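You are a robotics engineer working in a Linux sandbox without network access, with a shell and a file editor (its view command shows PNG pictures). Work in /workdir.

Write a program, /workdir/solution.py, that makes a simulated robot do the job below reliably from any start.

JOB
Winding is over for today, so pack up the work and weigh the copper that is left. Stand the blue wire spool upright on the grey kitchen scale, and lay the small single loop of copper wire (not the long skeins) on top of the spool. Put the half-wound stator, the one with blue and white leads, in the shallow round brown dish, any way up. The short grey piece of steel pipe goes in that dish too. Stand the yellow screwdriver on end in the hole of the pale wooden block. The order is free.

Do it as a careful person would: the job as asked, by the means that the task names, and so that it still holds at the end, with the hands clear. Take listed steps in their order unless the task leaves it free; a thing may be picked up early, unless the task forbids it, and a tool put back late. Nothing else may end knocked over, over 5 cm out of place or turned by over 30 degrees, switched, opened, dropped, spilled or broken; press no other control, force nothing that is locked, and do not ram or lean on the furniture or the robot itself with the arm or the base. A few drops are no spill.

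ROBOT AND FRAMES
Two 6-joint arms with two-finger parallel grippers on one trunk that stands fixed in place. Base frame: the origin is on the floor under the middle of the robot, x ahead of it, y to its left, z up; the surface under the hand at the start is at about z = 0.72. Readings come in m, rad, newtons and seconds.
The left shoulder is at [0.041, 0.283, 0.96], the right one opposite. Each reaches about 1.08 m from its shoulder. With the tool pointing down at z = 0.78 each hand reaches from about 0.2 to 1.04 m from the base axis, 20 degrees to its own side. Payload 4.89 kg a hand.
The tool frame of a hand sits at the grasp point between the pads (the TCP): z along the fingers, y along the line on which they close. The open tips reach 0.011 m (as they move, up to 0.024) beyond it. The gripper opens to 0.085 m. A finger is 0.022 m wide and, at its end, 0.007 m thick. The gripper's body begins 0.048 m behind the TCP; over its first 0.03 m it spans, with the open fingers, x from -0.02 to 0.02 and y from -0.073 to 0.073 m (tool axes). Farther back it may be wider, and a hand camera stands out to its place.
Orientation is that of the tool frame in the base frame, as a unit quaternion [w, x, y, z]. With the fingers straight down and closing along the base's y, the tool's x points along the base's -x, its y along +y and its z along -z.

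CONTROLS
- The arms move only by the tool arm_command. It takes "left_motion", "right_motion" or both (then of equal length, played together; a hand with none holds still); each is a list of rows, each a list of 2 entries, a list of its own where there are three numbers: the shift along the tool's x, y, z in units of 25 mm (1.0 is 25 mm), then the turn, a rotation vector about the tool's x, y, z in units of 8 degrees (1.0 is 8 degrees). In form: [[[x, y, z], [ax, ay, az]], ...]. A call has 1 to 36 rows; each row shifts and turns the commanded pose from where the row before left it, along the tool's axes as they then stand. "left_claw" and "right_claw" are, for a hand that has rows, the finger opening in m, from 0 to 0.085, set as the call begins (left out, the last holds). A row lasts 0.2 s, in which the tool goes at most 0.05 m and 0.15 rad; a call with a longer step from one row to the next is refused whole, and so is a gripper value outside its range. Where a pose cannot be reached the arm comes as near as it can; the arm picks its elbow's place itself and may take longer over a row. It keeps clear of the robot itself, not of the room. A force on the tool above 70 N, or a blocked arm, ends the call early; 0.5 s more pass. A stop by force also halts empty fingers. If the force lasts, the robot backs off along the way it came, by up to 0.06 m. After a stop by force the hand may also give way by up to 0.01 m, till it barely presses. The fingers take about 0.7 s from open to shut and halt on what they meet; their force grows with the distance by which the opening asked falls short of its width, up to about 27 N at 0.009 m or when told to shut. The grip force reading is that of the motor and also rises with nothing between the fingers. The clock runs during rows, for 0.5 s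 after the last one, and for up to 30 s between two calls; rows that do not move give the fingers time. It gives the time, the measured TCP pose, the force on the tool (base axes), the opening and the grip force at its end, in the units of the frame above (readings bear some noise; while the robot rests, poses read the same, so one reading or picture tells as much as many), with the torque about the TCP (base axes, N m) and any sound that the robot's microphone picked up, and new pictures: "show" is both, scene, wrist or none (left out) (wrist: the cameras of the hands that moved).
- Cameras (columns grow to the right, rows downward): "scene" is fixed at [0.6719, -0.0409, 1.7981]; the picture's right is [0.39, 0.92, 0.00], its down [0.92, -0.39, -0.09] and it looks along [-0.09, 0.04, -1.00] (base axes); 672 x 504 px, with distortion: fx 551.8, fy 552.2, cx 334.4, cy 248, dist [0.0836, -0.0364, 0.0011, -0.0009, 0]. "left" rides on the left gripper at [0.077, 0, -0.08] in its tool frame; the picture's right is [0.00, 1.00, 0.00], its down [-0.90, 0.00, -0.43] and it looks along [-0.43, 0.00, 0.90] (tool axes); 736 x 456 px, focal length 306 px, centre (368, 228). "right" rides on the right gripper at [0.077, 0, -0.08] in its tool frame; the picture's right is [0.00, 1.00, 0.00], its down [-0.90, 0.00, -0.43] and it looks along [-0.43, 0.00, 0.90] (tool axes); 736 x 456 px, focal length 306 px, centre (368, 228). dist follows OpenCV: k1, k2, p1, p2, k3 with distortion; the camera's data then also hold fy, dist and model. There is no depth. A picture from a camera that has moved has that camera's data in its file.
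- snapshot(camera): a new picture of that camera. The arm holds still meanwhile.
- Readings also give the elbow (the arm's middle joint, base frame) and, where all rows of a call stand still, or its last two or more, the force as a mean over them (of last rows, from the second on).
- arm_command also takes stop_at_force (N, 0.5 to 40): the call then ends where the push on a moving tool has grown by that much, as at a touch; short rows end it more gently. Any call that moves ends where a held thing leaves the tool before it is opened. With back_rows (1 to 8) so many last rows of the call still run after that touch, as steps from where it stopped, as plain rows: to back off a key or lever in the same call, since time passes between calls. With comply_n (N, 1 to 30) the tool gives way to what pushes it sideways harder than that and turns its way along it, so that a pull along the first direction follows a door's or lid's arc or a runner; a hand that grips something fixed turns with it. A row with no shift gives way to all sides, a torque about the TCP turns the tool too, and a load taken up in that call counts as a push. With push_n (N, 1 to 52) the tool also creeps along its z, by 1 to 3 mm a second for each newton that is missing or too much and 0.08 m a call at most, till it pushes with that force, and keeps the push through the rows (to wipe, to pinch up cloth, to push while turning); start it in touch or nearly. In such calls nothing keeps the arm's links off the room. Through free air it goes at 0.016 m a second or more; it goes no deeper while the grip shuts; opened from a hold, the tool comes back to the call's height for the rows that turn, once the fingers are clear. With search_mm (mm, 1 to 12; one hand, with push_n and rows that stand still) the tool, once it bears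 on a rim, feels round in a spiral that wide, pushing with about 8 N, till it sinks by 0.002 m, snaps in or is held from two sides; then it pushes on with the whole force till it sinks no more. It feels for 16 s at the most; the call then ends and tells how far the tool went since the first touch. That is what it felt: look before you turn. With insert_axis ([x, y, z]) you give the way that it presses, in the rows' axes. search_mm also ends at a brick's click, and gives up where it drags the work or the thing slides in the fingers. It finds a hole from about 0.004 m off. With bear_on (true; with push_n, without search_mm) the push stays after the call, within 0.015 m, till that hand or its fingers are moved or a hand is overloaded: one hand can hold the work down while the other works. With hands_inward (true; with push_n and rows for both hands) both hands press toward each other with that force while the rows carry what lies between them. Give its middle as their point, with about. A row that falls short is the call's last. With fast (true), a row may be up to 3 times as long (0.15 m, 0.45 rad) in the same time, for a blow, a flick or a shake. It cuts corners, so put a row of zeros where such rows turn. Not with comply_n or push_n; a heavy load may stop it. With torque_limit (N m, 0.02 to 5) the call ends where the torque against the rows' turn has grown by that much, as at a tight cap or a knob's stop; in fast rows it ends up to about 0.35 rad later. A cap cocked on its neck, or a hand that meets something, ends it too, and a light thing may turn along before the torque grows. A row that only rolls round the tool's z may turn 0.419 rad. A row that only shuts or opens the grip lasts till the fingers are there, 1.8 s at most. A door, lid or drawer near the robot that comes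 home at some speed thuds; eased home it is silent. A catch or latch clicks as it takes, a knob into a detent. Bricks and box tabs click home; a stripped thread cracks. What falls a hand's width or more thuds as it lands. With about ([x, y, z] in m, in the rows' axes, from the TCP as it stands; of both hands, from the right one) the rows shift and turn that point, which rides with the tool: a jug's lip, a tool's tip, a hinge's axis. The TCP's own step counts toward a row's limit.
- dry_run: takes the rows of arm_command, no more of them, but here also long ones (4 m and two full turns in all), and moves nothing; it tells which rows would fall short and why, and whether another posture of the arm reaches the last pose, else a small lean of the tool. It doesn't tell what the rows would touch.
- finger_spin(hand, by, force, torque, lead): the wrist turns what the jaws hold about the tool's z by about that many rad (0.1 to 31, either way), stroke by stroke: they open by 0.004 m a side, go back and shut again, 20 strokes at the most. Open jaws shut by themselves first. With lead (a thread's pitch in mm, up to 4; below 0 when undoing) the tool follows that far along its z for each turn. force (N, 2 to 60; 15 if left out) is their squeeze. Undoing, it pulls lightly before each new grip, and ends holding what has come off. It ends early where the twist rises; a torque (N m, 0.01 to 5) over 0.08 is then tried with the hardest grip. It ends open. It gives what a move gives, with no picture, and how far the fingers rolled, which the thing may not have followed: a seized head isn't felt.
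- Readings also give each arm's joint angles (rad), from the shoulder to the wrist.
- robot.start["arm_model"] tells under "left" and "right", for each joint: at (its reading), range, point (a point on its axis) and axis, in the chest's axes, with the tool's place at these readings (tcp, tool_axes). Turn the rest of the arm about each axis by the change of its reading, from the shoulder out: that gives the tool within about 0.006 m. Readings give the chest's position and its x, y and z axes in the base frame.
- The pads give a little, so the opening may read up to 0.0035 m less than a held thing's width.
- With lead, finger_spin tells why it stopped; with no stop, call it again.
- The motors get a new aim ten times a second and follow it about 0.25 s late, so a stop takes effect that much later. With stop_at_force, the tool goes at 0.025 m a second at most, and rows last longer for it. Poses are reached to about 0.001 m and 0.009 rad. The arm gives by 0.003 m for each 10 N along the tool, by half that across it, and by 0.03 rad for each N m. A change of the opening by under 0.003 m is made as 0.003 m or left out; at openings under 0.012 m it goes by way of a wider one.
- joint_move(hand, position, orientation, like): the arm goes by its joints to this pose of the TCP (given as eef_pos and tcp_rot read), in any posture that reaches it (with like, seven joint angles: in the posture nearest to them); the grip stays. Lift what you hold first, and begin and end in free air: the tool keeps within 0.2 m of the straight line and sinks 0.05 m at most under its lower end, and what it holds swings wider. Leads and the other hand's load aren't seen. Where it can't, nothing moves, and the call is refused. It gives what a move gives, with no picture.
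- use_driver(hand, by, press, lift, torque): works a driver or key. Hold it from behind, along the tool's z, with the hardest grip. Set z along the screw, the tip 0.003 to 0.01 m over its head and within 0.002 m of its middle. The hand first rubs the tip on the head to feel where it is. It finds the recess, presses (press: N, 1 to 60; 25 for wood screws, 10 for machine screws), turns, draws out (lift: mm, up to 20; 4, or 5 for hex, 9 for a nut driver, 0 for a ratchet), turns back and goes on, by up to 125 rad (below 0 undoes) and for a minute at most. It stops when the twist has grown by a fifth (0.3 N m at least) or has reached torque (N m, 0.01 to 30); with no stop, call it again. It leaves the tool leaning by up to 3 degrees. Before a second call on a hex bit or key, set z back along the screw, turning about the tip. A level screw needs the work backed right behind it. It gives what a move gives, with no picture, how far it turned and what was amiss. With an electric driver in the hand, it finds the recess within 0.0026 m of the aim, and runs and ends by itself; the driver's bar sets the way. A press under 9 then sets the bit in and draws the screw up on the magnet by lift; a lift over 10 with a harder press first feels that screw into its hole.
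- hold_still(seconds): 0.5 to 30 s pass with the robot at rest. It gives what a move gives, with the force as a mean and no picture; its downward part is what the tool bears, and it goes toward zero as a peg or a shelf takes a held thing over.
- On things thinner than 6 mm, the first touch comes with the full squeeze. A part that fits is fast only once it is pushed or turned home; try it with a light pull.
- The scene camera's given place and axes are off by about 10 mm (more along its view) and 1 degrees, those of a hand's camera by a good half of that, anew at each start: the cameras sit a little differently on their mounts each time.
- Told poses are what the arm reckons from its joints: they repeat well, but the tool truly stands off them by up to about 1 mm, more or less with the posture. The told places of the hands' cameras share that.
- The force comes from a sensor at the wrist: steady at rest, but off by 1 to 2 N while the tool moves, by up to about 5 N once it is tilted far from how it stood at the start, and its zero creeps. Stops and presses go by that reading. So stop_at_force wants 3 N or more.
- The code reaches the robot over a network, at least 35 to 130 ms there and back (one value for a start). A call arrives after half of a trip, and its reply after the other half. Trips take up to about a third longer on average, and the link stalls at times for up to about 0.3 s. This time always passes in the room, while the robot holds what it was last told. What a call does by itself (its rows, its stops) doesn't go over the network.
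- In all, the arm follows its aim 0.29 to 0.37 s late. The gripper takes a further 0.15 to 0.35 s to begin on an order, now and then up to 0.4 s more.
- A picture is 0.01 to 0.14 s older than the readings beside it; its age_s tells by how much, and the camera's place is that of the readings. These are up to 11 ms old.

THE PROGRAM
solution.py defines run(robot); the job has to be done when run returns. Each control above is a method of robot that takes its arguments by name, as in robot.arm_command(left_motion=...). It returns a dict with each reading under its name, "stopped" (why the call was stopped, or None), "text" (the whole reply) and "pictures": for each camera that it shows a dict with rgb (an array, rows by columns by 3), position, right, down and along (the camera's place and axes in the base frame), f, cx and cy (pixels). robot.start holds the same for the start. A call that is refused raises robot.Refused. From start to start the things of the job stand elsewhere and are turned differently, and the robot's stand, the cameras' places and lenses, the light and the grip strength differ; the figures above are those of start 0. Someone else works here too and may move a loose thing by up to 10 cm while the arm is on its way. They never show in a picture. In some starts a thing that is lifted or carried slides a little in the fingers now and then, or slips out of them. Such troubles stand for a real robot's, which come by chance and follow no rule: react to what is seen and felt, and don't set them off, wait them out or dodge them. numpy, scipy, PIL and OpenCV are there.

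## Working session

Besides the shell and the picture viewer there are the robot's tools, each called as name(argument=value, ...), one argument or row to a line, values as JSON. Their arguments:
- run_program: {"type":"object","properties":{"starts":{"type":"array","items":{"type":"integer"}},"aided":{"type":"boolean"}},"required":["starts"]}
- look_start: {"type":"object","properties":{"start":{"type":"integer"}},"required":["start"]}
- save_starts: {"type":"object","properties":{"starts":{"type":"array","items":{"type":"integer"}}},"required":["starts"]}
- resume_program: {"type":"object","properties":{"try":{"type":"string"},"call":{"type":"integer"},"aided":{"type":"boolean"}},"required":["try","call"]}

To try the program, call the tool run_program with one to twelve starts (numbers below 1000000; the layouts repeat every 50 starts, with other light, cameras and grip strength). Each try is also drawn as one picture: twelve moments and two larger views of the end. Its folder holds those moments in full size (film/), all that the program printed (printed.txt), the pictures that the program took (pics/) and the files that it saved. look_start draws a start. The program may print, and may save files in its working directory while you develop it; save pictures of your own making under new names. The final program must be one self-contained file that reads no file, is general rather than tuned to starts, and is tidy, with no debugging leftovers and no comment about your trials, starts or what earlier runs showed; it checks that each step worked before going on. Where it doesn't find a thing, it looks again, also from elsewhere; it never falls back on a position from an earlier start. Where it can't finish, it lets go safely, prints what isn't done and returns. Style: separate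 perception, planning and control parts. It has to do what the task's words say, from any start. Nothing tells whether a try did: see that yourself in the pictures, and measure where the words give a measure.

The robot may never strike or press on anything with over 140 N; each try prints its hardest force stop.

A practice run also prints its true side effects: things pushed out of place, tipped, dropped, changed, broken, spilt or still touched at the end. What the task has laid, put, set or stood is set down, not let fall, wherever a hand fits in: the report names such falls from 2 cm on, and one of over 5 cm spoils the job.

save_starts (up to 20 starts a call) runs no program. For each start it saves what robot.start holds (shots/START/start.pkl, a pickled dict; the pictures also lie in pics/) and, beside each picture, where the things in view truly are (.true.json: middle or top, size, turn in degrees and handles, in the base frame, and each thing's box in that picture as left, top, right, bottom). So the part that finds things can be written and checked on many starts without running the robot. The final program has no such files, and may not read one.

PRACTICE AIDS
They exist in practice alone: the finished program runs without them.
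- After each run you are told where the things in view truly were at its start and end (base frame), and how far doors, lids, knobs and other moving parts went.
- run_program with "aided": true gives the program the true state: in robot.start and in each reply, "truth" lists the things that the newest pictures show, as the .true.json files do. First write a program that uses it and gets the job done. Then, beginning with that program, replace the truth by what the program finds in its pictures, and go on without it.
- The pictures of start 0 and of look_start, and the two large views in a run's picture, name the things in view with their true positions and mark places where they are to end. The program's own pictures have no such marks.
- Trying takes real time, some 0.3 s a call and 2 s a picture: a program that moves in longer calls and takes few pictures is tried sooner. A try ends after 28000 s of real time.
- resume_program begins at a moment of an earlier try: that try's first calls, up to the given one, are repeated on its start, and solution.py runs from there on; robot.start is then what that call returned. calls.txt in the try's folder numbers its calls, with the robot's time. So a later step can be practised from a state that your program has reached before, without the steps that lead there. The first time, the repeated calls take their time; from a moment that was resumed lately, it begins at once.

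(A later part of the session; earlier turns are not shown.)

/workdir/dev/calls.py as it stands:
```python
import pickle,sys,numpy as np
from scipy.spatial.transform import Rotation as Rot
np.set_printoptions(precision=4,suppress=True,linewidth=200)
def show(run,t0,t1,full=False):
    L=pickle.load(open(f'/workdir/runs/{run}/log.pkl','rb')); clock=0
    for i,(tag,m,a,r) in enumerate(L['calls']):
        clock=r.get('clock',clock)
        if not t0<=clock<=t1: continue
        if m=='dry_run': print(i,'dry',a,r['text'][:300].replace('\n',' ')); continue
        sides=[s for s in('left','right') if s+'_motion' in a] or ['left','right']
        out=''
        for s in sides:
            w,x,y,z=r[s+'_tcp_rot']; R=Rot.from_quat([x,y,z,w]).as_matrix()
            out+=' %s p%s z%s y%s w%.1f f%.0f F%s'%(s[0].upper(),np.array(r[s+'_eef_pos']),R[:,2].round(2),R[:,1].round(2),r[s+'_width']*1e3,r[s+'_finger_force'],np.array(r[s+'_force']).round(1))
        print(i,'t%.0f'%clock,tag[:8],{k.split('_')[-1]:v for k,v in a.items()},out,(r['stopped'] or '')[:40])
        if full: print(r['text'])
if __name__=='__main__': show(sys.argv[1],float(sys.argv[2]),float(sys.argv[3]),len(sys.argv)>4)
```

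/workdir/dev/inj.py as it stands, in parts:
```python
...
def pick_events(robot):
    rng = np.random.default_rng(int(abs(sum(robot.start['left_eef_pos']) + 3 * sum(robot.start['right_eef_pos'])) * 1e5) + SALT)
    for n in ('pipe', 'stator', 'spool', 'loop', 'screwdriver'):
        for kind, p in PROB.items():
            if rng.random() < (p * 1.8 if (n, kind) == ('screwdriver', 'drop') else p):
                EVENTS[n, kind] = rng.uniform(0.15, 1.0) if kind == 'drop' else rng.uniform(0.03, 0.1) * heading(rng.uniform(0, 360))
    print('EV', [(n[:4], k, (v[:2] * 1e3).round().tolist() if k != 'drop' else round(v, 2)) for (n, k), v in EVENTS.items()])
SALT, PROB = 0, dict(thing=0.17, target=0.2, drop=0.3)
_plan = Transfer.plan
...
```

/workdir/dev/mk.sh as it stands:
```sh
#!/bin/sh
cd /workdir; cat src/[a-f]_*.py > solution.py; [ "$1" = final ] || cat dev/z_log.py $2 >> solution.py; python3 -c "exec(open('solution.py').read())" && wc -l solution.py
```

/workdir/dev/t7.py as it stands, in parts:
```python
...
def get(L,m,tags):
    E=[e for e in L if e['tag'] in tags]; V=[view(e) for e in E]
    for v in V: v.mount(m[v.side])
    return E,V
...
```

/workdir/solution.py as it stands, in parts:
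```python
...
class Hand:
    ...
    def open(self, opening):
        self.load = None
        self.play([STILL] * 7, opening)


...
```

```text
truly, at the end (base frame, m): pipe drift middle [0.361, 0.006, 0.732], turned 1.0 degrees; ceiling fan cover middle [0.309, 0.005, 0.74], turned -97.0 degrees; blue wire spool middle [0.379, 0.273, 0.782], turned -103.0 degrees; small copper coil middle [0.38, 0.272, 0.827]; half-wound stator middle [0.296, 0.005, 0.784], turned -94.0 degrees; taped screwdriver middle [0.363, -0.177, 0.818], turned -6.0 degrees; pale winding stand bore top [0.4, -0.18, 0.744], turned -90.0 degrees; kitchen scale middle [0.38, 0.25, 0.729], turned 0.0 degrees; long screwdriver middle [0.72, -0.625, 0.73], turned -90.0 degrees; pale winding stand middle [0.4, -0.18, 0.742], turned -90.0 degrees; fully wound stator middle [0.6, -0.77, 0.808], turned -90.0 degrees; kitchen scale tare button middle [0.435, 0.164, 0.739], slid to -0.0 (shut 0.0, open 0.002); paint brush middle [0.465, -0.77, 0.728], turned -84.0 degrees; dark varnishing stand middle [0.6, -0.77, 0.742], turned -90.0 degrees
truly, parts that move: pliers handle turns from 0 (shut) to 32 (open) degrees: -0 at the start, -0 to -0 on the way, 0 at the end; kitchen scale tare button slides from 0 (shut) to 2 (open) mm: -0 at the start, -0 to -0 on the way, -0 at the end; stator bearing turns from 0 (shut) to 360 (open) degrees: 0 at the start, 0 to 0 on the way, -0 at the end
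table 0.7212
dish 0.73 @308,4 pipe 0.52 @792,-70 in:0.63 R w16.0 in:0.64 dz1 pipe 0.68 @361,6 => True t177
dish 0.73 @308,4 stator 0.67 @770,82 in:0.54 L w12.7 in:0.69 dz-0 stator 0.60 @295,5 => True t264
scale 0.78 @380,249 spool 0.76 @653,291 in:0.75 L w54.0 in:0.59 dz-0 spool 0.73 @379,273 => True t390
spool 0.73 @379,272 loop 0.78 @666,117 in:0.77 L w31.2 in:0.52 dz-2 spool 0.57 @379,272 red1477 => True t483
block 0.77 @400,-181 screwdriver 0.84 @654,-19 in:0.78 R w18.5 held 0.49 @400,-181 dz-1 stand 0.54 28 => True t585
stator 0.61 @295,4 => True t593
spool 0.57 @379,272 => True t611
spool 0.57 @379,272 red1462 => True t622
The job is done.

start 34: the program ran to its end; ended at 645 s after 244 calls; force stops 0; side effects: none; picture: runs/029_start34/film.png
truly, at the start (base frame, m): pipe drift middle [0.892, -0.069, 0.729], turned -9.0 degrees; ceiling fan cover middle [0.373, 0.004, 0.74], turned -175.0 degrees; blue wire spool middle [0.941, 0.304, 0.766], turned -86.0 degrees; kitchen scale pan top [0.48, 0.268, 0.738], turned 0.0 degrees; small copper coil middle [0.764, 0.116, 0.723]; half-wound stator middle [0.87, 0.082, 0.778], turned -91.0 degrees; taped screwdriver middle [0.756, -0.018, 0.729], turned 21.0 degrees; pale winding stand bore top [0.5, -0.18, 0.744], turned -90.0 degrees; pale winding stand middle [0.5, -0.18, 0.742], turned -90.0 degrees; kitchen scale middle [0.48, 0.25, 0.729], turned 0.0 degrees; pliers handle middle [0.806, -0.071, 0.73], turned to -0.0 degrees (shut 0.0, open 32.0); kitchen scale tare button middle [0.535, 0.164, 0.739], slid to -0.0 (shut 0.0, open 0.002); pliers middle [0.825, -0.086, 0.73], turned 38.0 degrees; stator lead middle [0.881, 0.114, 0.81]; stator lead middle [0.887, 0.119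, 0.808]; stator lead middle [0.877, 0.087, 0.825]
truly, at the end (base frame, m): pipe drift middle [0.426, 0.006, 0.732], turned 0.0 degrees; ceiling fan cover middle [0.373, 0.004, 0.74], turned -175.0 degrees; blue wire spool middle [0.481, 0.272, 0.782], turned -85.0 degrees; kitchen scale pan top [0.48, 0.268, 0.738], turned 0.0 degrees; small copper coil middle [0.482, 0.271, 0.827]; half-wound stator middle [0.364, 0.009, 0.784], turned -91.0 degrees; taped screwdriver middle [0.463, -0.178, 0.818], turned -5.0 degrees; pale winding stand bore top [0.5, -0.18, 0.744], turned -90.0 degrees; kitchen scale middle [0.48, 0.25, 0.729], turned 0.0 degrees; pale winding stand middle [0.5, -0.18, 0.742], turned -90.0 degrees; kitchen scale tare button middle [0.535, 0.164, 0.739], slid to -0.0 (shut 0.0, open 0.002); paint brush middle [0.565, -0.77, 0.728], turned -84.0 degrees; tape drawer middle [0.46, -0.394, 0.586], slid to 0.0 (shut 0.0, open 0.32)
truly, parts that move: pliers handle turns from 0 (shut) to 32 (open) degrees: -0 at the start, -0 to -0 on the way, 0 at the end; kitchen scale tare button slides from 0 (shut) to 2 (open) mm: -0 at the start, -0 to -0 on the way, -0 at the end; tool drawer slides from 0 (shut) to 320 (open) mm: 0 at the start, 0 to 0 on the way, 0 at the end; tape drawer slides from 0 (shut) to 320 (open) mm: 0 at the start, 0 to 0 on the way, 0 at the end; stator bearing turns from 0 (shut) to 360 (open) degrees: 0 at the start, 0 to 0 on the way, -0 at the end; vice screw turns from 0 (shut) to 5040 (open) degrees: 0.1 at the start, 0.1 to 0.1 on the way, 0.1 at the end; vice tommy bar slides from 0 (shut) to 132 (open) mm: -0 at the start, -0 to -0 on the way, -0 at the end; vice jaw slides from 0 (shut) to 70 (open) mm: 0 at the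 start, 0 to 0 on the way, 0 at the end
table 0.7217
dish 0.75 @372,4 pipe 0.55 @892,-68 in:0.57 R w16.1 in:0.66 dz-1 pipe 0.65 @426,6 => True t175
dish 0.75 @372,4 stator 0.71 @870,83 in:0.62 L w12.7 in:0.69 dz-0 stator 0.57 @363,9 => True t268
scale 0.78 @480,250 spool 0.74 @940,305 in:0.75 L w53.2 in:0.61 dz-1 spool 0.72 @480,273 => True t404
spool 0.73 @480,273 loop 0.79 @765,118 in:0.76 L w32.9 in:0.52 dz-2 spool 0.58 @480,273 red1505 => True t500
block 0.77 @499,-179 screwdriver 0.86 @753,-18 in:0.78 R w18.4 held 0.50 @499,-179 dz-2 stand 0.60 28 => True t604
stator 0.58 @364,9 => True t612
spool 0.58 @480,273 => True t631
spool 0.58 @480,273 red1512 => True t642
The job is done.

start 35: the program ran to its end; ended at 705 s after 281 calls; force stops 0; side effects: none; picture: runs/029_start35/film.png
truly, at the start (base frame, m): pipe drift middle [0.842, -0.169, 0.729], turned -9.0 degrees; ceiling fan cover middle [0.4, -0.106, 0.74], turned 179.0 degrees; blue wire spool middle [0.717, 0.156, 0.765], turned 79.0 degrees; kitchen scale pan top [0.43, 0.168, 0.738], turned 0.0 degrees; small copper coil middle [0.714, 0.016, 0.723]; half-wound stator middle [0.82, -0.018, 0.778], turned -91.0 degrees; taped screwdriver middle [0.706, -0.118, 0.729], turned 21.0 degrees; pale winding stand bore top [0.45, -0.28, 0.744], turned -90.0 degrees; pale winding stand middle [0.45, -0.28, 0.742], turned -90.0 degrees; kitchen scale tare button middle [0.485, 0.064, 0.739], slid to -0.0 (shut 0.0, open 0.002); pliers handle middle [0.756, -0.171, 0.73], turned to -0.0 degrees (shut 0.0, open 32.0); pliers middle [0.775, -0.186, 0.73], turned 38.0 degrees; kitchen scale middle [0.43, 0.15, 0.729], turned 0.0 degrees; stator lead middle [0.831, 0.014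, 0.81]; stator lead middle [0.827, -0.013, 0.825]; stator lead middle [0.837, 0.019, 0.808]
truly, at the end (base frame, m): pipe drift middle [0.454, -0.106, 0.732], turned 3.0 degrees; ceiling fan cover middle [0.4, -0.106, 0.74], turned 179.0 degrees; blue wire spool middle [0.429, 0.173, 0.782], turned 74.0 degrees; small copper coil middle [0.429, 0.173, 0.827]; half-wound stator middle [0.389, -0.126, 0.782], turned -90.0 degrees; taped screwdriver middle [0.414, -0.277, 0.818], turned -6.0 degrees; pale winding stand bore top [0.45, -0.28, 0.744], turned -90.0 degrees; pale winding stand middle [0.45, -0.28, 0.742], turned -90.0 degrees; stator lead middle [0.393, -0.119, 0.832]; kitchen scale middle [0.43, 0.15, 0.729], turned 0.0 degrees
truly, parts that move: kitchen scale tare button slides from 0 (shut) to 2 (open) mm: -0 at the start, -0 to -0 on the way, -0 at the end; pliers handle turns from 0 (shut) to 32 (open) degrees: -0 at the start, -0 to -0 on the way, 0 at the end; stator bearing turns from 0 (shut) to 360 (open) degrees: 0 at the start, 0 to 0 on the way, 0 at the end
table 0.7223
dish 0.76 @398,-107 pipe 0.54 @841,-169 in:0.64 R w16.0 in:0.67 dz-3 pipe 0.44 @452,-106 => True t167
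dish 0.75 @398,-107 stator 0.64 @819,-17 in:0.54 L w12.8 in:0.65 dz2 stator 0.63 @387,-127 => True t261
scale 0.78 @430,150 spool 0.76 @716,156 in:0.75 L w53.6 Setback with the spool: it slipped out of the fingers.
scale 0.78 @430,150 spool 0.76 @709,160 in:0.75 L w54.0 in:0.59 dz11 spool 0.73 @428,173 => True t471
spool 0.73 @428,173 loop 0.80 @715,17 in:0.78 L w32.0 in:0.50 dz-3 spool 0.58 @428,173 red1451 => True t562
block 0.77 @449,-280 screwdriver 0.83 @702,-119 in:0.79 R w18.4 held 0.54 @446,-280 dz1 stand 0.56 28 => True t655
stator 0.64 @388,-126 => True t669
spool 0.58 @428,173 => True t692
spool 0.58 @428,173 red1463 => True t702
The job is done.

start 36: the program ran to its end; ended at 641 s after 244 calls; force stops 0; side effects: none; picture: runs/029_start36/film.png
truly, at the start (base frame, m): pipe drift middle [0.842, -0.119, 0.729], turned -9.0 degrees; ceiling fan cover middle [0.359, -0.054, 0.74], turned 89.0 degrees; blue wire spool middle [0.891, 0.254, 0.766], turned -86.0 degrees; kitchen scale pan top [0.43, 0.218, 0.738], turned 0.0 degrees; small copper coil middle [0.714, 0.066, 0.723]; half-wound stator middle [0.82, 0.032, 0.778], turned -91.0 degrees; taped screwdriver middle [0.706, -0.068, 0.729], turned 21.0 degrees; pale winding stand bore top [0.45, -0.23, 0.744], turned -90.0 degrees; pale winding stand middle [0.45, -0.23, 0.742], turned -90.0 degrees; pliers handle middle [0.756, -0.121, 0.73], turned to -0.0 degrees (shut 0.0, open 32.0); pliers middle [0.775, -0.136, 0.73], turned 38.0 degrees; stator lead middle [0.837, 0.069, 0.808]; stator lead middle [0.831, 0.064, 0.81]; fan cord middle [0.805, 0.645, 0.714]; stator bearing middle [0.908, 0.134, 0.773], turned to 0.0 degrees (shut 0.0, open 360.0); kitchen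 scale middle [0.43, 0.2, 0.729], turned 0.0 degrees
truly, at the end (base frame, m): pipe drift middle [0.411, -0.057, 0.732], turned -1.0 degrees; ceiling fan cover middle [0.359, -0.054, 0.74], turned 89.0 degrees; blue wire spool middle [0.428, 0.218, 0.782], turned -86.0 degrees; small copper coil middle [0.427, 0.218, 0.827]; half-wound stator middle [0.349, -0.05, 0.784], turned -92.0 degrees; taped screwdriver middle [0.414, -0.228, 0.818], turned -4.0 degrees; pale winding stand bore top [0.45, -0.23, 0.744], turned -90.0 degrees; pale winding stand middle [0.45, -0.23, 0.742], turned -90.0 degrees; kitchen scale middle [0.43, 0.2, 0.729], turned 0.0 degrees; long screwdriver middle [0.77, -0.675, 0.73], turned -90.0 degrees
truly, parts that move: pliers handle turns from 0 (shut) to 32 (open) degrees: -0 at the start, -0 to -0 on the way, 0 at the end; stator bearing turns from 0 (shut) to 360 (open) degrees: 0 at the start, 0 to 0 on the way, -0 at the end; kitchen scale tare button slides from 0 (shut) to 2 (open) mm: -0 at the start, -0 to -0 on the way, -0 at the end; vice screw turns from 0 (shut) to 5040 (open) degrees: 0.1 at the start, 0.1 to 0.1 on the way, 0.1 at the end; vice tommy bar slides from 0 (shut) to 132 (open) mm: -0 at the start, -0 to -0 on the way, -0 at the end
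table 0.7220
dish 0.73 @357,-56 pipe 0.47 @841,-121 in:0.60 R w15.9 in:0.64 dz-0 pipe 0.69 @409,-59 => True t169
dish 0.74 @357,-55 stator 0.68 @819,31 in:0.54 L w12.7 in:0.63 dz-1 stator 0.59 @347,-51 => True t265
scale 0.77 @428,198 spool 0.75 @889,253 in:0.72 L w53.2 in:0.59 dz-1 spool 0.71 @426,217 => True t405
spool 0.72 @426,217 loop 0.77 @715,66 in:0.75 L w30.8 in:0.49 dz-3 spool 0.55 @427,217 red1670 => True t496
block 0.77 @449,-231 screwdriver 0.84 @702,-71 in:0.78 R w18.4 held 0.54 @446,-232 dz1 stand 0.59 28 => True t590
stator 0.58 @347,-52 => True t604
spool 0.55 @427,217 => True t627
spool 0.54 @427,217 red1671 => True t638
The job is done.

start 37: the program ran to its end; ended at 635 s after 244 calls; force stops 0; side effects: none; picture: runs/029_start37/film.png
truly, at the start (base frame, m): pipe drift middle [0.842, -0.119, 0.729], turned -9.0 degrees; ceiling fan cover middle [0.39, -0.05, 0.74], turned -174.0 degrees; blue wire spool middle [0.891, 0.254, 0.766], turned -86.0 degrees; kitchen scale pan top [0.43, 0.218, 0.738], turned 0.0 degrees; small copper coil middle [0.714, 0.066, 0.723]; half-wound stator middle [0.82, 0.032, 0.778], turned -91.0 degrees; taped screwdriver middle [0.706, -0.068, 0.729], turned 21.0 degrees; pale winding stand bore top [0.45, -0.23, 0.744], turned -90.0 degrees; pliers handle middle [0.756, -0.121, 0.73], turned to -0.0 degrees (shut 0.0, open 32.0); pale winding stand middle [0.45, -0.23, 0.742], turned -90.0 degrees; pliers middle [0.775, -0.136, 0.73], turned 38.0 degrees; stator lead middle [0.831, 0.064, 0.81]; stator lead middle [0.837, 0.069, 0.808]; stator lead middle [0.827, 0.037, 0.825]; stator bearing middle [0.908, 0.134, 0.773], turned to 0.0 degrees (shut 0.0, open 360.0); thin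 copper skein middle [0.835, -0.224, 0.728]
truly, at the end (base frame, m): pipe drift middle [0.443, -0.049, 0.732], turned 2.0 degrees; ceiling fan cover middle [0.39, -0.05, 0.74], turned -174.0 degrees; blue wire spool middle [0.43, 0.22, 0.782], turned -85.0 degrees; kitchen scale pan top [0.43, 0.218, 0.738], turned 0.0 degrees; small copper coil middle [0.429, 0.219, 0.827]; half-wound stator middle [0.383, -0.07, 0.782], turned -94.0 degrees; taped screwdriver middle [0.413, -0.229, 0.818], turned -3.0 degrees; pale winding stand bore top [0.45, -0.23, 0.744], turned -90.0 degrees; pale winding stand middle [0.45, -0.23, 0.742], turned -90.0 degrees; kitchen scale middle [0.43, 0.2, 0.729], turned 0.0 degrees; stator lead middle [0.374, -0.097, 0.822]; long screwdriver middle [0.77, -0.675, 0.73], turned -90.0 degrees
truly, parts that move: pliers handle turns from 0 (shut) to 32 (open) degrees: -0 at the start, -0 to -0 on the way, 0 at the end; stator bearing turns from 0 (shut) to 360 (open) degrees: 0 at the start, 0 to 0 on the way, 0 at the end; kitchen scale tare button slides from 0 (shut) to 2 (open) mm: -0 at the start, -0 to -0 on the way, -0 at the end; vice screw turns from 0 (shut) to 5040 (open) degrees: 0.1 at the start, 0.1 to 0.1 on the way, 0.1 at the end; vice tommy bar slides from 0 (shut) to 132 (open) mm: -0 at the start, -0 to -0 on the way, -0 at the end
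table 0.7217
dish 0.75 @391,-50 pipe 0.53 @842,-120 in:0.62 R w16.0 in:0.64 dz-0 pipe 0.62 @442,-48 => True t166
dish 0.75 @391,-50 stator 0.68 @820,33 in:0.58 L w12.9 in:0.67 dz1 stator 0.66 @382,-71 => True t260
scale 0.77 @430,200 spool 0.73 @891,254 in:0.72 L w53.6 in:0.58 dz-1 spool 0.71 @429,220 => True t399
spool 0.72 @429,219 loop 0.77 @715,67 in:0.76 L w33.1 in:0.48 dz-2 spool 0.54 @429,219 red1571 => True t491
block 0.78 @450,-230 screwdriver 0.85 @704,-69 in:0.78 R w18.2 held 0.49 @450,-230 dz-2 stand 0.53 27 => True t584
stator 0.65 @383,-71 => True t597
spool 0.54 @429,220 => True t621
spool 0.54 @429,219 red1566 => True t632
The job is done.

start 38: the program ran to its end; ended at 722 s after 278 calls; force stops 0; side effects: none; picture: runs/029_start38/film.png
truly, at the start (base frame, m): pipe drift middle [0.842, -0.069, 0.729], turned -9.0 degrees; ceiling fan cover middle [0.299, 0.019, 0.74], turned 86.0 degrees; blue wire spool middle [0.692, 0.297, 0.765], turned -39.0 degrees; kitchen scale pan top [0.43, 0.268, 0.738], turned 0.0 degrees; small copper coil middle [0.714, 0.116, 0.723]; half-wound stator middle [0.82, 0.082, 0.778], turned -91.0 degrees; taped screwdriver middle [0.706, -0.018, 0.729], turned 21.0 degrees; pale winding stand bore top [0.45, -0.18, 0.744], turned -90.0 degrees; pale winding stand middle [0.45, -0.18, 0.742], turned -90.0 degrees; kitchen scale middle [0.43, 0.25, 0.729], turned 0.0 degrees; pliers handle middle [0.756, -0.071, 0.73], turned to -0.0 degrees (shut 0.0, open 32.0); kitchen scale tare button middle [0.485, 0.164, 0.739], slid to -0.0 (shut 0.0, open 0.002); pliers middle [0.775, -0.086, 0.73], turned 38.0 degrees; thin copper skein middle [0.835, -0.174, 0.728]; thick copper skein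 middle [0.834, -0.156, 0.724]; pin punch middle [0.842, -0.144, 0.725], turned -105.0 degrees
truly, at the end (base frame, m): pipe drift middle [0.351, 0.021, 0.732], turned 0.0 degrees; ceiling fan cover middle [0.299, 0.019, 0.74], turned 86.0 degrees; blue wire spool middle [0.431, 0.271, 0.782], turned -40.0 degrees; small copper coil middle [0.43, 0.271, 0.828]; half-wound stator middle [0.285, 0.018, 0.784], turned -93.0 degrees; taped screwdriver middle [0.413, -0.178, 0.818], turned -5.0 degrees; pale winding stand bore top [0.45, -0.18, 0.744], turned -90.0 degrees; kitchen scale middle [0.43, 0.25, 0.729], turned 0.0 degrees; pale winding stand middle [0.45, -0.18, 0.742], turned -90.0 degrees; kitchen scale tare button middle [0.485, 0.164, 0.739], slid to -0.0 (shut 0.0, open 0.002); paint brush middle [0.515, -0.77, 0.728], turned -84.0 degrees; fully wound stator middle [0.65, -0.77, 0.808], turned -90.0 degrees; long screwdriver middle [0.77, -0.625, 0.73], turned -90.0 degrees
truly, parts that move: pliers handle turns from 0 (shut) to 32 (open) degrees: -0 at the start, -0 to -0 on the way, 0 at the end; kitchen scale tare button slides from 0 (shut) to 2 (open) mm: -0 at the start, -0 to -0 on the way, -0 at the end; stator bearing turns from 0 (shut) to 360 (open) degrees: 0 at the start, 0 to 0 on the way, 0 at the end; tool drawer slides from 0 (shut) to 320 (open) mm: 0 at the start, 0 to 0 on the way, 0 at the end; tape drawer slides from 0 (shut) to 320 (open) mm: 0 at the start, 0 to 0 on the way, 0 at the end
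table 0.7218
dish 0.73 @298,19 pipe 0.54 @841,-70 in:0.59 R w16.0 in:0.70 dz0 pipe 0.67 @351,21 => True t174
dish 0.73 @298,19 stator 0.65 @819,83 in:0.48 L w12.8 in:0.71 dz-1 stator 0.56 @284,18 => True t267
scale 0.77 @430,250 spool 0.74 @691,297 in:0.75 L w53.1 Setback with the spool: something was in the way.
scale 0.77 @430,250 spool 0.74 @687,295 in:0.76 L w53.1 in:0.59 dz-0 spool 0.71 @430,271 => True t483
spool 0.71 @430,271 loop 0.79 @716,117 in:0.75 L w33.2 in:0.50 dz-2 spool 0.55 @430,271 red1605 => True t578
block 0.77 @450,-180 screwdriver 0.85 @703,-19 in:0.79 R w18.5 held 0.48 @449,-181 dz0 stand 0.52 28 => True t680
stator 0.57 @284,18 => True t689
spool 0.54 @430,271 => True t708
spool 0.54 @430,271 red1610 => True t718
The job is done.

start 39: the program ran to its end; ended at 833 s after 333 calls; force stops 0; side effects: none; picture: runs/029_start39/film.png
truly, at the start (base frame, m): pipe drift middle [0.842, -0.169, 0.729], turned -9.0 degrees; ceiling fan cover middle [0.4, -0.07, 0.74], turned -90.0 degrees; blue wire spool middle [0.698, 0.206, 0.766], turned 101.0 degrees; kitchen scale pan top [0.43, 0.168, 0.738], turned 0.0 degrees; small copper coil middle [0.714, 0.016, 0.723]; half-wound stator middle [0.82, -0.018, 0.778], turned -91.0 degrees; taped screwdriver middle [0.706, -0.118, 0.729], turned 21.0 degrees; pale winding stand bore top [0.45, -0.28, 0.744], turned -90.0 degrees; pale winding stand middle [0.45, -0.28, 0.742], turned -90.0 degrees; kitchen scale middle [0.43, 0.15, 0.729], turned 0.0 degrees; kitchen scale tare button middle [0.485, 0.064, 0.739], slid to -0.0 (shut 0.0, open 0.002); pliers middle [0.775, -0.186, 0.73], turned 38.0 degrees; pliers handle middle [0.756, -0.171, 0.73], turned to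 -0.0 degrees (shut 0.0, open 32.0); thin copper skein middle [0.835, -0.274, 0.728]; thick copper skein middle [0.834, -0.256, 0.724]; thick copper skein middle [0.852, -0.281, 0.725]
truly, at the end (base frame, m): pipe drift middle [0.452, -0.07, 0.732], turned 0.0 degrees; ceiling fan cover middle [0.4, -0.07, 0.74], turned -90.0 degrees; blue wire spool middle [0.43, 0.173, 0.782], turned 101.0 degrees; small copper coil middle [0.431, 0.175, 0.827]; half-wound stator middle [0.386, -0.072, 0.784], turned -92.0 degrees; taped screwdriver middle [0.414, -0.278, 0.818], turned -3.0 degrees; pale winding stand bore top [0.45, -0.28, 0.744], turned -90.0 degrees; pale winding stand middle [0.45, -0.28, 0.742], turned -90.0 degrees; kitchen scale middle [0.43, 0.15, 0.729], turned 0.0 degrees; tape drawer middle [0.41, -0.494, 0.586], slid to 0.0 (shut 0.0, open 0.32); stator lead middle [0.376, -0.081, 0.831]
truly, parts that move: kitchen scale tare button slides from 0 (shut) to 2 (open) mm: -0 at the start, -0 to -0 on the way, -0 at the end; pliers handle turns from 0 (shut) to 32 (open) degrees: -0 at the start, -0 to -0 on the way, 0 at the end; tape drawer slides from 0 (shut) to 320 (open) mm: 0 at the start, 0 to 0 on the way, 0 at the end; stator bearing turns from 0 (shut) to 360 (open) degrees: 0 at the start, 0 to 0 on the way, 0 at the end; tool drawer slides from 0 (shut) to 320 (open) mm: 0 at the start, 0 to 0 on the way, 0 at the end
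table 0.7215
dish 0.75 @398,-71 pipe 0.53 @841,-169 in:0.63 R w16.0 in:0.67 dz3 pipe 0.64 @450,-70 => True t172
dish 0.75 @398,-71 stator 0.69 @819,-17 in:0.57 L w12.8 Setback with the stator: it slipped out of the fingers.
dish 0.74 @398,-71 stator 0.70 @816,-52 in:0.54 R w12.8 in:0.71 dz1 stator 0.57 @384,-73 => True t321
scale 0.79 @430,150 spool 0.73 @697,205 in:0.75 L w53.8 Setback with the spool: it is caught on something.
scale 0.79 @430,150 spool 0.73 @695,208 in:0.75 L w53.8 in:0.61 dz-3 spool 0.70 @429,173 => True t544
spool 0.70 @429,173 loop 0.80 @716,18 in:0.79 L w32.6 in:0.50 dz-2 spool 0.55 @429,173 red1399 => True t638
block 0.77 @449,-280 screwdriver 0.84 @703,-118 in:0.78 R w18.2 Setback with the screwdriver: it slipped out of the fingers.
block 0.77 @449,-280 screwdriver 0.86 @706,-117 in:0.78 R w18.2 held 0.48 @448,-281 dz-1 stand 0.58 28 => True t784
stator 0.57 @384,-72 => True t798
spool 0.55 @429,173 => True t819
spool 0.55 @429,173 red1374 => True t830
The job is done.

start 40: the program ran to its end; ended at 653 s after 244 calls; force stops 0; side effects: none; picture: runs/029_start40/film.png
truly, at the start (base frame, m): pipe drift middle [0.842, -0.119, 0.729], turned -9.0 degrees; ceiling fan cover middle [0.363, -0.061, 0.74], turned 0.0 degrees; blue wire spool middle [0.891, 0.254, 0.766], turned -86.0 degrees; kitchen scale pan top [0.43, 0.218, 0.738], turned 0.0 degrees; small copper coil middle [0.714, 0.066, 0.723]; half-wound stator middle [0.82, 0.032, 0.778], turned -91.0 degrees; taped screwdriver middle [0.706, -0.068, 0.729], turned 21.0 degrees; pale winding stand bore top [0.45, -0.23, 0.744], turned -90.0 degrees; pale winding stand middle [0.45, -0.23, 0.742], turned -90.0 degrees; stator lead middle [0.831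, 0.064, 0.81]; stator lead middle [0.837, 0.069, 0.808]; pliers handle middle [0.756, -0.121, 0.73], turned to -0.0 degrees (shut 0.0, open 32.0); pliers middle [0.775, -0.136, 0.73], turned 38.0 degrees; stator lead middle [0.827, 0.037, 0.825]; stator bearing middle [0.908, 0.134, 0.773], turned to 0.0 degrees (shut 0.0, open 360.0); thin copper skein middle [0.835, -0.224, 0.728]
truly, at the end (base frame, m): pipe drift middle [0.417, -0.061, 0.732], turned -2.0 degrees; ceiling fan cover middle [0.363, -0.061, 0.74], turned 0.0 degrees; blue wire spool middle [0.43, 0.219, 0.782], turned -86.0 degrees; small copper coil middle [0.43, 0.221, 0.827]; half-wound stator middle [0.352, -0.08, 0.782], turned -99.0 degrees; taped screwdriver middle [0.413, -0.227, 0.818], turned -5.0 degrees; pale winding stand bore top [0.45, -0.23, 0.744], turned -90.0 degrees; pale winding stand middle [0.45, -0.23, 0.742], turned -90.0 degrees; kitchen scale middle [0.43, 0.2, 0.729], turned 0.0 degrees; stator lead middle [0.341, -0.105, 0.822]; long screwdriver middle [0.77, -0.675, 0.73], turned -90.0 degrees; stator lead middle [0.357, -0.073, 0.832]
truly, parts that move: pliers handle turns from 0 (shut) to 32 (open) degrees: -0 at the start, -0 to -0 on the way, 0 at the end; stator bearing turns from 0 (shut) to 360 (open) degrees: 0 at the start, 0 to 0 on the way, 0 at the end; kitchen scale tare button slides from 0 (shut) to 2 (open) mm: -0 at the start, -0 to -0 on the way, -0 at the end; vice screw turns from 0 (shut) to 5040 (open) degrees: 0.1 at the start, 0.1 to 0.1 on the way, 0.1 at the end; vice tommy bar slides from 0 (shut) to 132 (open) mm: -0 at the start, -0 to -0 on the way, -0 at the end
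table 0.7217
dish 0.77 @362,-61 pipe 0.54 @841,-119 in:0.63 R w16.0 in:0.66 dz-1 pipe 0.65 @416,-61 => True t172
dish 0.76 @362,-62 stator 0.69 @819,33 in:0.59 L w12.8 in:0.67 dz-0 stator 0.67 @351,-80 => True t271
scale 0.79 @430,200 spool 0.73 @890,255 in:0.74 L w53.3 in:0.60 dz-1 spool 0.70 @429,220 => True t412
spool 0.71 @429,220 loop 0.78 @715,67 in:0.76 L w33.1 in:0.50 dz-2 spool 0.55 @429,219 red1562 => True t507
block 0.78 @450,-230 screwdriver 0.86 @703,-69 in:0.79 R w18.4 held 0.56 @448,-231 dz-0 stand 0.54 28 => True t601
stator 0.63 @352,-80 => True t615
spool 0.56 @429,219 => True t640
spool 0.56 @429,219 red1541 => True t650
The job is done.

start 41: the program ran to its end; ended at 653 s after 236 calls; force stops 0; side effects: none; picture: runs/029_start41/film.png
truly, at the start (base frame, m): pipe drift middle [0.792, -0.119, 0.729], turned -9.0 degrees; ceiling fan cover middle [0.345, -0.042, 0.74], turned 174.0 degrees; blue wire spool middle [0.654, 0.199, 0.766], turned 76.0 degrees; kitchen scale pan top [0.38, 0.218, 0.738], turned 0.0 degrees; small copper coil middle [0.664, 0.066, 0.723]; half-wound stator middle [0.77, 0.032, 0.778], turned -91.0 degrees; taped screwdriver middle [0.656, -0.068, 0.729], turned 21.0 degrees; pale winding stand bore top [0.4, -0.23, 0.744], turned -90.0 degrees; pale winding stand middle [0.4, -0.23, 0.742], turned -90.0 degrees; kitchen scale tare button middle [0.435, 0.114, 0.739], slid to -0.0 (shut 0.0, open 0.002); pliers middle [0.725, -0.136, 0.73], turned 38.0 degrees; pliers handle middle [0.706, -0.121, 0.73], turned to -0.0 degrees (shut 0.0, open 32.0); kitchen scale middle [0.38, 0.2, 0.729], turned 0.0 degrees; thin copper skein middle [0.785, -0.224, 0.728]; thick copper skein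 middle [0.784, -0.206, 0.724]; stator lead middle [0.777, 0.037, 0.825]
truly, at the end (base frame, m): pipe drift middle [0.398, -0.043, 0.732], turned 0.0 degrees; ceiling fan cover middle [0.345, -0.042, 0.74], turned 174.0 degrees; blue wire spool middle [0.38, 0.224, 0.782], turned 76.0 degrees; small copper coil middle [0.378, 0.224, 0.827]; half-wound stator middle [0.34, -0.063, 0.782], turned -94.0 degrees; taped screwdriver middle [0.362, -0.229, 0.819], turned -2.0 degrees; pale winding stand bore top [0.4, -0.23, 0.744], turned -90.0 degrees; pale winding stand middle [0.4, -0.23, 0.742], turned -90.0 degrees; kitchen scale middle [0.38, 0.2, 0.729], turned 0.0 degrees; long screwdriver middle [0.72, -0.675, 0.73], turned -90.0 degrees; stator lead middle [0.338, -0.088, 0.824]; fully wound stator middle [0.6, -0.82, 0.808], turned -90.0 degrees
truly, parts that move: kitchen scale tare button slides from 0 (shut) to 2 (open) mm: -0 at the start, -0 to -0 on the way, -0 at the end; pliers handle turns from 0 (shut) to 32 (open) degrees: -0 at the start, -0 to -0 on the way, 0 at the end; stator bearing turns from 0 (shut) to 360 (open) degrees: 0 at the start, 0 to 0 on the way, 0 at the end
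table 0.7220
dish 0.75 @344,-42 pipe 0.52 @792,-118 in:0.63 R w15.8 in:0.68 dz-1 pipe 0.65 @397,-41 => True t174
dish 0.75 @344,-42 stator 0.64 @770,33 in:0.56 L w12.9 in:0.67 dz-0 stator 0.67 @339,-62 => True t272
scale 0.76 @380,201 spool 0.76 @653,201 in:0.75 L w54.5 in:0.59 dz-0 spool 0.73 @379,226 => True t404
spool 0.73 @379,225 loop 0.81 @666,67 in:0.80 L w32.7 in:0.50 dz-3 spool 0.57 @379,226 red1258 => True t502
block 0.77 @400,-229 screwdriver 0.84 @654,-68 in:0.80 R w18.5 held 0.48 @401,-230 dz-2 stand 0.52 28 => True t598
stator 0.67 @339,-62 => True t613
spool 0.56 @379,226 => True t638
spool 0.57 @379,226 red1272 => True t649
The job is done.
```

```bash
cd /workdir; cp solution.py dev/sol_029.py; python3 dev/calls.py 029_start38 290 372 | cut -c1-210
```

```text
61 t297 ex_spool {'motion': 18, 'claw': 0.085}  L p[0.6791 0.3139 0.9666] z[ 0.09 -0.13 -0.99] y[ 0.82  0.58 -0.  ] w85.3 f0 F[-0.3 -0.1  0.6] 
62 t300 ex_spool {'motion': 11, 'claw': 0.085}  L p[0.7198 0.2974 0.9665] z[-0.09 -0.   -1.  ] y[-0.  1.  0.] w85.3 f0 F[-0.5 -0.2  1. ] 
63 t303 ex_spool {'motion': 11, 'claw': 0.085}  L p[0.6795 0.2796 0.9678] z[ 0.09  0.13 -0.99] y[-0.82  0.58 -0.  ] w85.3 f0 F[-0.7 -0.1  1.1] 
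64 dry {'left_motion': 10} every row is in reach
65 t306 start {'motion': 8, 'claw': 0.066}  L p[0.6909 0.3346 0.892 ] z[ 0.01 -0.   -1.  ] y[-0.  1. -0.] w66.4 f0 F[ 0.7 -0.9  1.2] 
66 t307 start {'motion': 1, 'force': 5}  L p[0.6908 0.3337 0.8794] z[-0.  0. -1.] y[-0.  1.  0.] w66.4 f0 F[-0.2 -0.9  1.5] 
67 t309 start {'seconds': 1.0}  L p[0.6907 0.3338 0.8794] z[-0.  0. -1.] y[-0.  1.  0.] w66.4 f0 F[ 0.1 -1.2  1.1] R p[ 0.4489 -0.4696  1.023 ] z[-0.  0. -1.] y[0. 1. 0.] w85.3 f0 F[0.1 1.1 0.5] 
68 t314 start {'motion': 24, 'force': 5}  L p[0.6909 0.3338 0.8097] z[-0.  0. -1.] y[ 0.01  1.   -0.  ] w66.4 f0 F[ 0.7 -0.2  1.9] 
69 t317 start {'motion': 8, 'claw': 0.0}  L p[0.691  0.3333 0.8099] z[ 0.  0. -1.] y[0. 1. 0.] w53.1 f33 F[ 2.7 -1.6  1.1] 
70 t318 start {'motion': 1}  L p[0.6903 0.3334 0.8109] z[-0.    0.01 -1.  ] y[0.   1.   0.01] w53.1 f33 F[ 0.3 -1.1 -5.1] 
71 t323 start {'seconds': 5}  L p[0.6906 0.3334 0.8112] z[ 0.    0.01 -1.  ] y[0.01 1.   0.01] w53.1 f33 F[ 0.3 -0.7 -5. ] R p[ 0.449  -0.4695  1.0229] z[-0.  0. -1.] y[0. 1. 0.] w85.3 f0 F[0.1 1.1 0.3] 
72 t324 start {'motion': 1}  L p[0.6907 0.3336 0.812 ] z[-0.    0.01 -1.  ] y[0.01 1.   0.01] w53.1 f34 F[ 0.6 -0.5 -5.6] 
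73 t330 start {'seconds': 5}  L p[0.6907 0.3335 0.8121] z[-0.    0.01 -1.  ] y[0.01 1.   0.01] w53.1 f33 F[ 0.6 -0.7 -5.7] R p[ 0.449  -0.4695  1.0229] z[-0.  0. -1.] y[0. 1. 0.] w85.3 f0 F[-0.1  0.9  0.5] 
74 t330 start {'motion': 1}  L p[0.6908 0.3335 0.8132] z[-0.    0.01 -1.  ] y[0.01 1.   0.01] w53.1 f33 F[ 0.6 -0.2 -5.2] 
75 t336 start {'seconds': 5}  L p[0.6909 0.3335 0.8133] z[-0.    0.01 -1.  ] y[0.01 1.   0.01] w52.7 f33 F[ 0.7 -0.3 -5.6] R p[ 0.449  -0.4695  1.0229] z[-0.  0. -1.] y[0. 1. 0.] w85.3 f0 F[0.2 0.9 0.2] 
76 t337 start {'motion': 1}  L p[0.6911 0.3336 0.8152] z[-0.    0.01 -1.  ] y[0.01 1.   0.01] w52.7 f33 F[ 0.4 -0.5 -5.2] 
77 t342 start {'seconds': 5}  L p[0.6912 0.3337 0.8152] z[-0.    0.01 -1.  ] y[0.01 1.   0.01] w52.7 f33 F[ 0.6 -0.6 -5.1] R p[ 0.449  -0.4695  1.0229] z[-0.  0. -1.] y[0. 1. 0.] w85.3 f0 F[0.  0.8 0.6] 
78 t344 start {'motion': 3}  L p[0.6908 0.334  0.8189] z[ 0.    0.01 -1.  ] y[0.   1.   0.01] w52.7 f33 F[ 0.8 -0.6 -5.8] 
79 t345 start {'seconds': 1.0}  L p[0.6908 0.334  0.8188] z[-0.    0.01 -1.  ] y[0.   1.   0.01] w52.7 f33 F[ 0.8 -0.7 -6. ] R p[ 0.449  -0.4695  1.0229] z[-0.  0. -1.] y[0. 1. 0.] w85.3 f0 F[0.  1.  0.6] 
80 t346 start {'motion': 3}  L p[0.6913 0.3339 0.823 ] z[-0.    0.01 -1.  ] y[0.   1.   0.01] w52.7 f32 F[ 0.8 -0.8 -6. ] 
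81 t348 start {'seconds': 1.0}  L p[0.6913 0.3339 0.8228] z[-0.    0.01 -1.  ] y[0.   1.   0.01] w52.7 f33 F[ 0.9 -0.9 -6.1] R p[ 0.449  -0.4695  1.0229] z[-0.  0. -1.] y[0. 1. 0.] w85.3 f0 F[0.1 0.7 0.5] 
82 t352 start {'motion': 13, 'force': 5}  L p[0.6697 0.3307 0.8314] z[ 0.01  0.   -1.  ] y[-0.01  1.    0.  ] w52.7 f33 F[ 3.2 -2.1 -5.3] stopped in row 13 (left hand): the force
83 t354 start {'motion': 7}  L p[0.6896 0.3344 0.8208] z[-0.01  0.   -1.  ] y[0.02 1.   0.  ] w52.7 f33 F[ 0.4 -1.3 -5.4] 
84 t355 start {'motion': 34, 'force': 5}  L p[0.69   0.3344 0.8102] z[-0.01  0.   -1.  ] y[0.02 1.   0.  ] w52.7 f33 F[-0.1 -0.6 -3.1] stopped in row 7 (left hand): the force 
85 t357 start {'motion': 3}  L p[0.69   0.3345 0.8098] z[-0.01  0.   -1.  ] y[ 0.02  1.   -0.  ] w52.7 f33 F[-1.   0.   2.6] 
86 t360 start {'motion': 7, 'claw': 0.066}  L p[0.6897 0.3346 0.8083] z[-0.01  0.01 -1.  ] y[0.02 1.   0.01] w65.1 f0 F[-0.1 -0.3 -5.4] 
87 t361 start {'motion': 3, 'force': 25}  L p[0.6905 0.3321 0.8046] z[-0.   -0.01 -1.  ] y[ 0.02  1.   -0.01] w67.6 f5 F[-2.1 -3.9 11.2] 
88 t363 start {'motion': 5, 'force': 25}  L p[0.6884 0.3363 0.8114] z[-0.01  0.02 -1.  ] y[0.02 1.   0.02] w65.5 f0 F[-0.4 -0.4  0.1] 
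89 t364 start {'seconds': 1.0}  L p[0.6884 0.3363 0.8114] z[-0.01  0.02 -1.  ] y[0.02 1.   0.02] w65.5 f0 F[-0.3 -0.5  0.2] R p[ 0.4489 -0.4696  1.023 ] z[-0.  0. -1.] y[0. 1. 0.] w85.3 f0 F[0.7 0.1 0.6] 
90 t368 start {'motion': 13, 'force': 4}  L p[0.6903 0.3347 0.848 ] z[-0.    0.01 -1.  ] y[0.01 1.   0.01] w65.5 f0 F[-0.6 -0.3  0.4] 
91 t370 start {'motion': 5}  L p[0.6906 0.3345 0.9616] z[-0.01  0.01 -1.  ] y[0.01 1.   0.01] w65.5 f0 F[-0.1 -0.2  0.2] 
```

View /workdir/runs/029_start39/film.png

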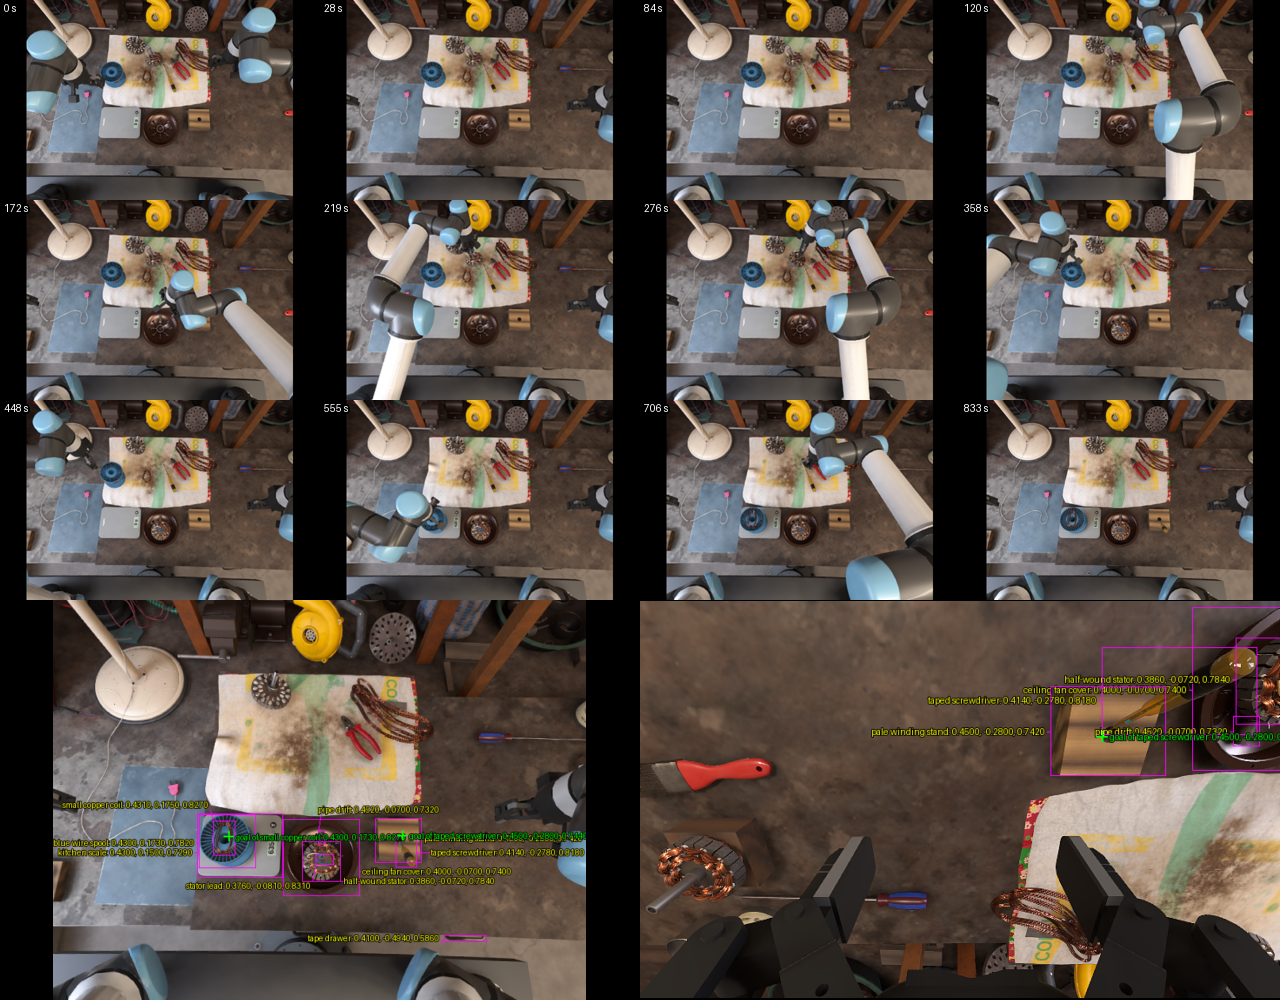

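```bash
cd /workdir; python3 - <<'E'
s=open('dev/inj.py').read()
s=s.replace("if rng.random() < (p * 1.8 if (n, kind) == ('screwdriver', 'drop') else p):","if rng.random() < SPECIAL.get((n, kind), p):")
s=s.replace("SALT, PROB = 0, dict(thing=0.17, target=0.2, drop=0.3)","SALT, PROB = 1, dict(thing=0.06, target=0.05, drop=0.05)\nSPECIAL = {('pipe', 'drop'): 0.85, ('loop', 'drop'): 0.6, ('screwdriver', 'drop'): 0.2}")
s=s.replace("rng.uniform(0.15, 1.0)","rng.uniform(0.08, 0.95)")
open('dev/inj2.py','w').write(s)
E
dev/mk.sh dev dev/inj2.py
```

```text
1569 solution.py
```

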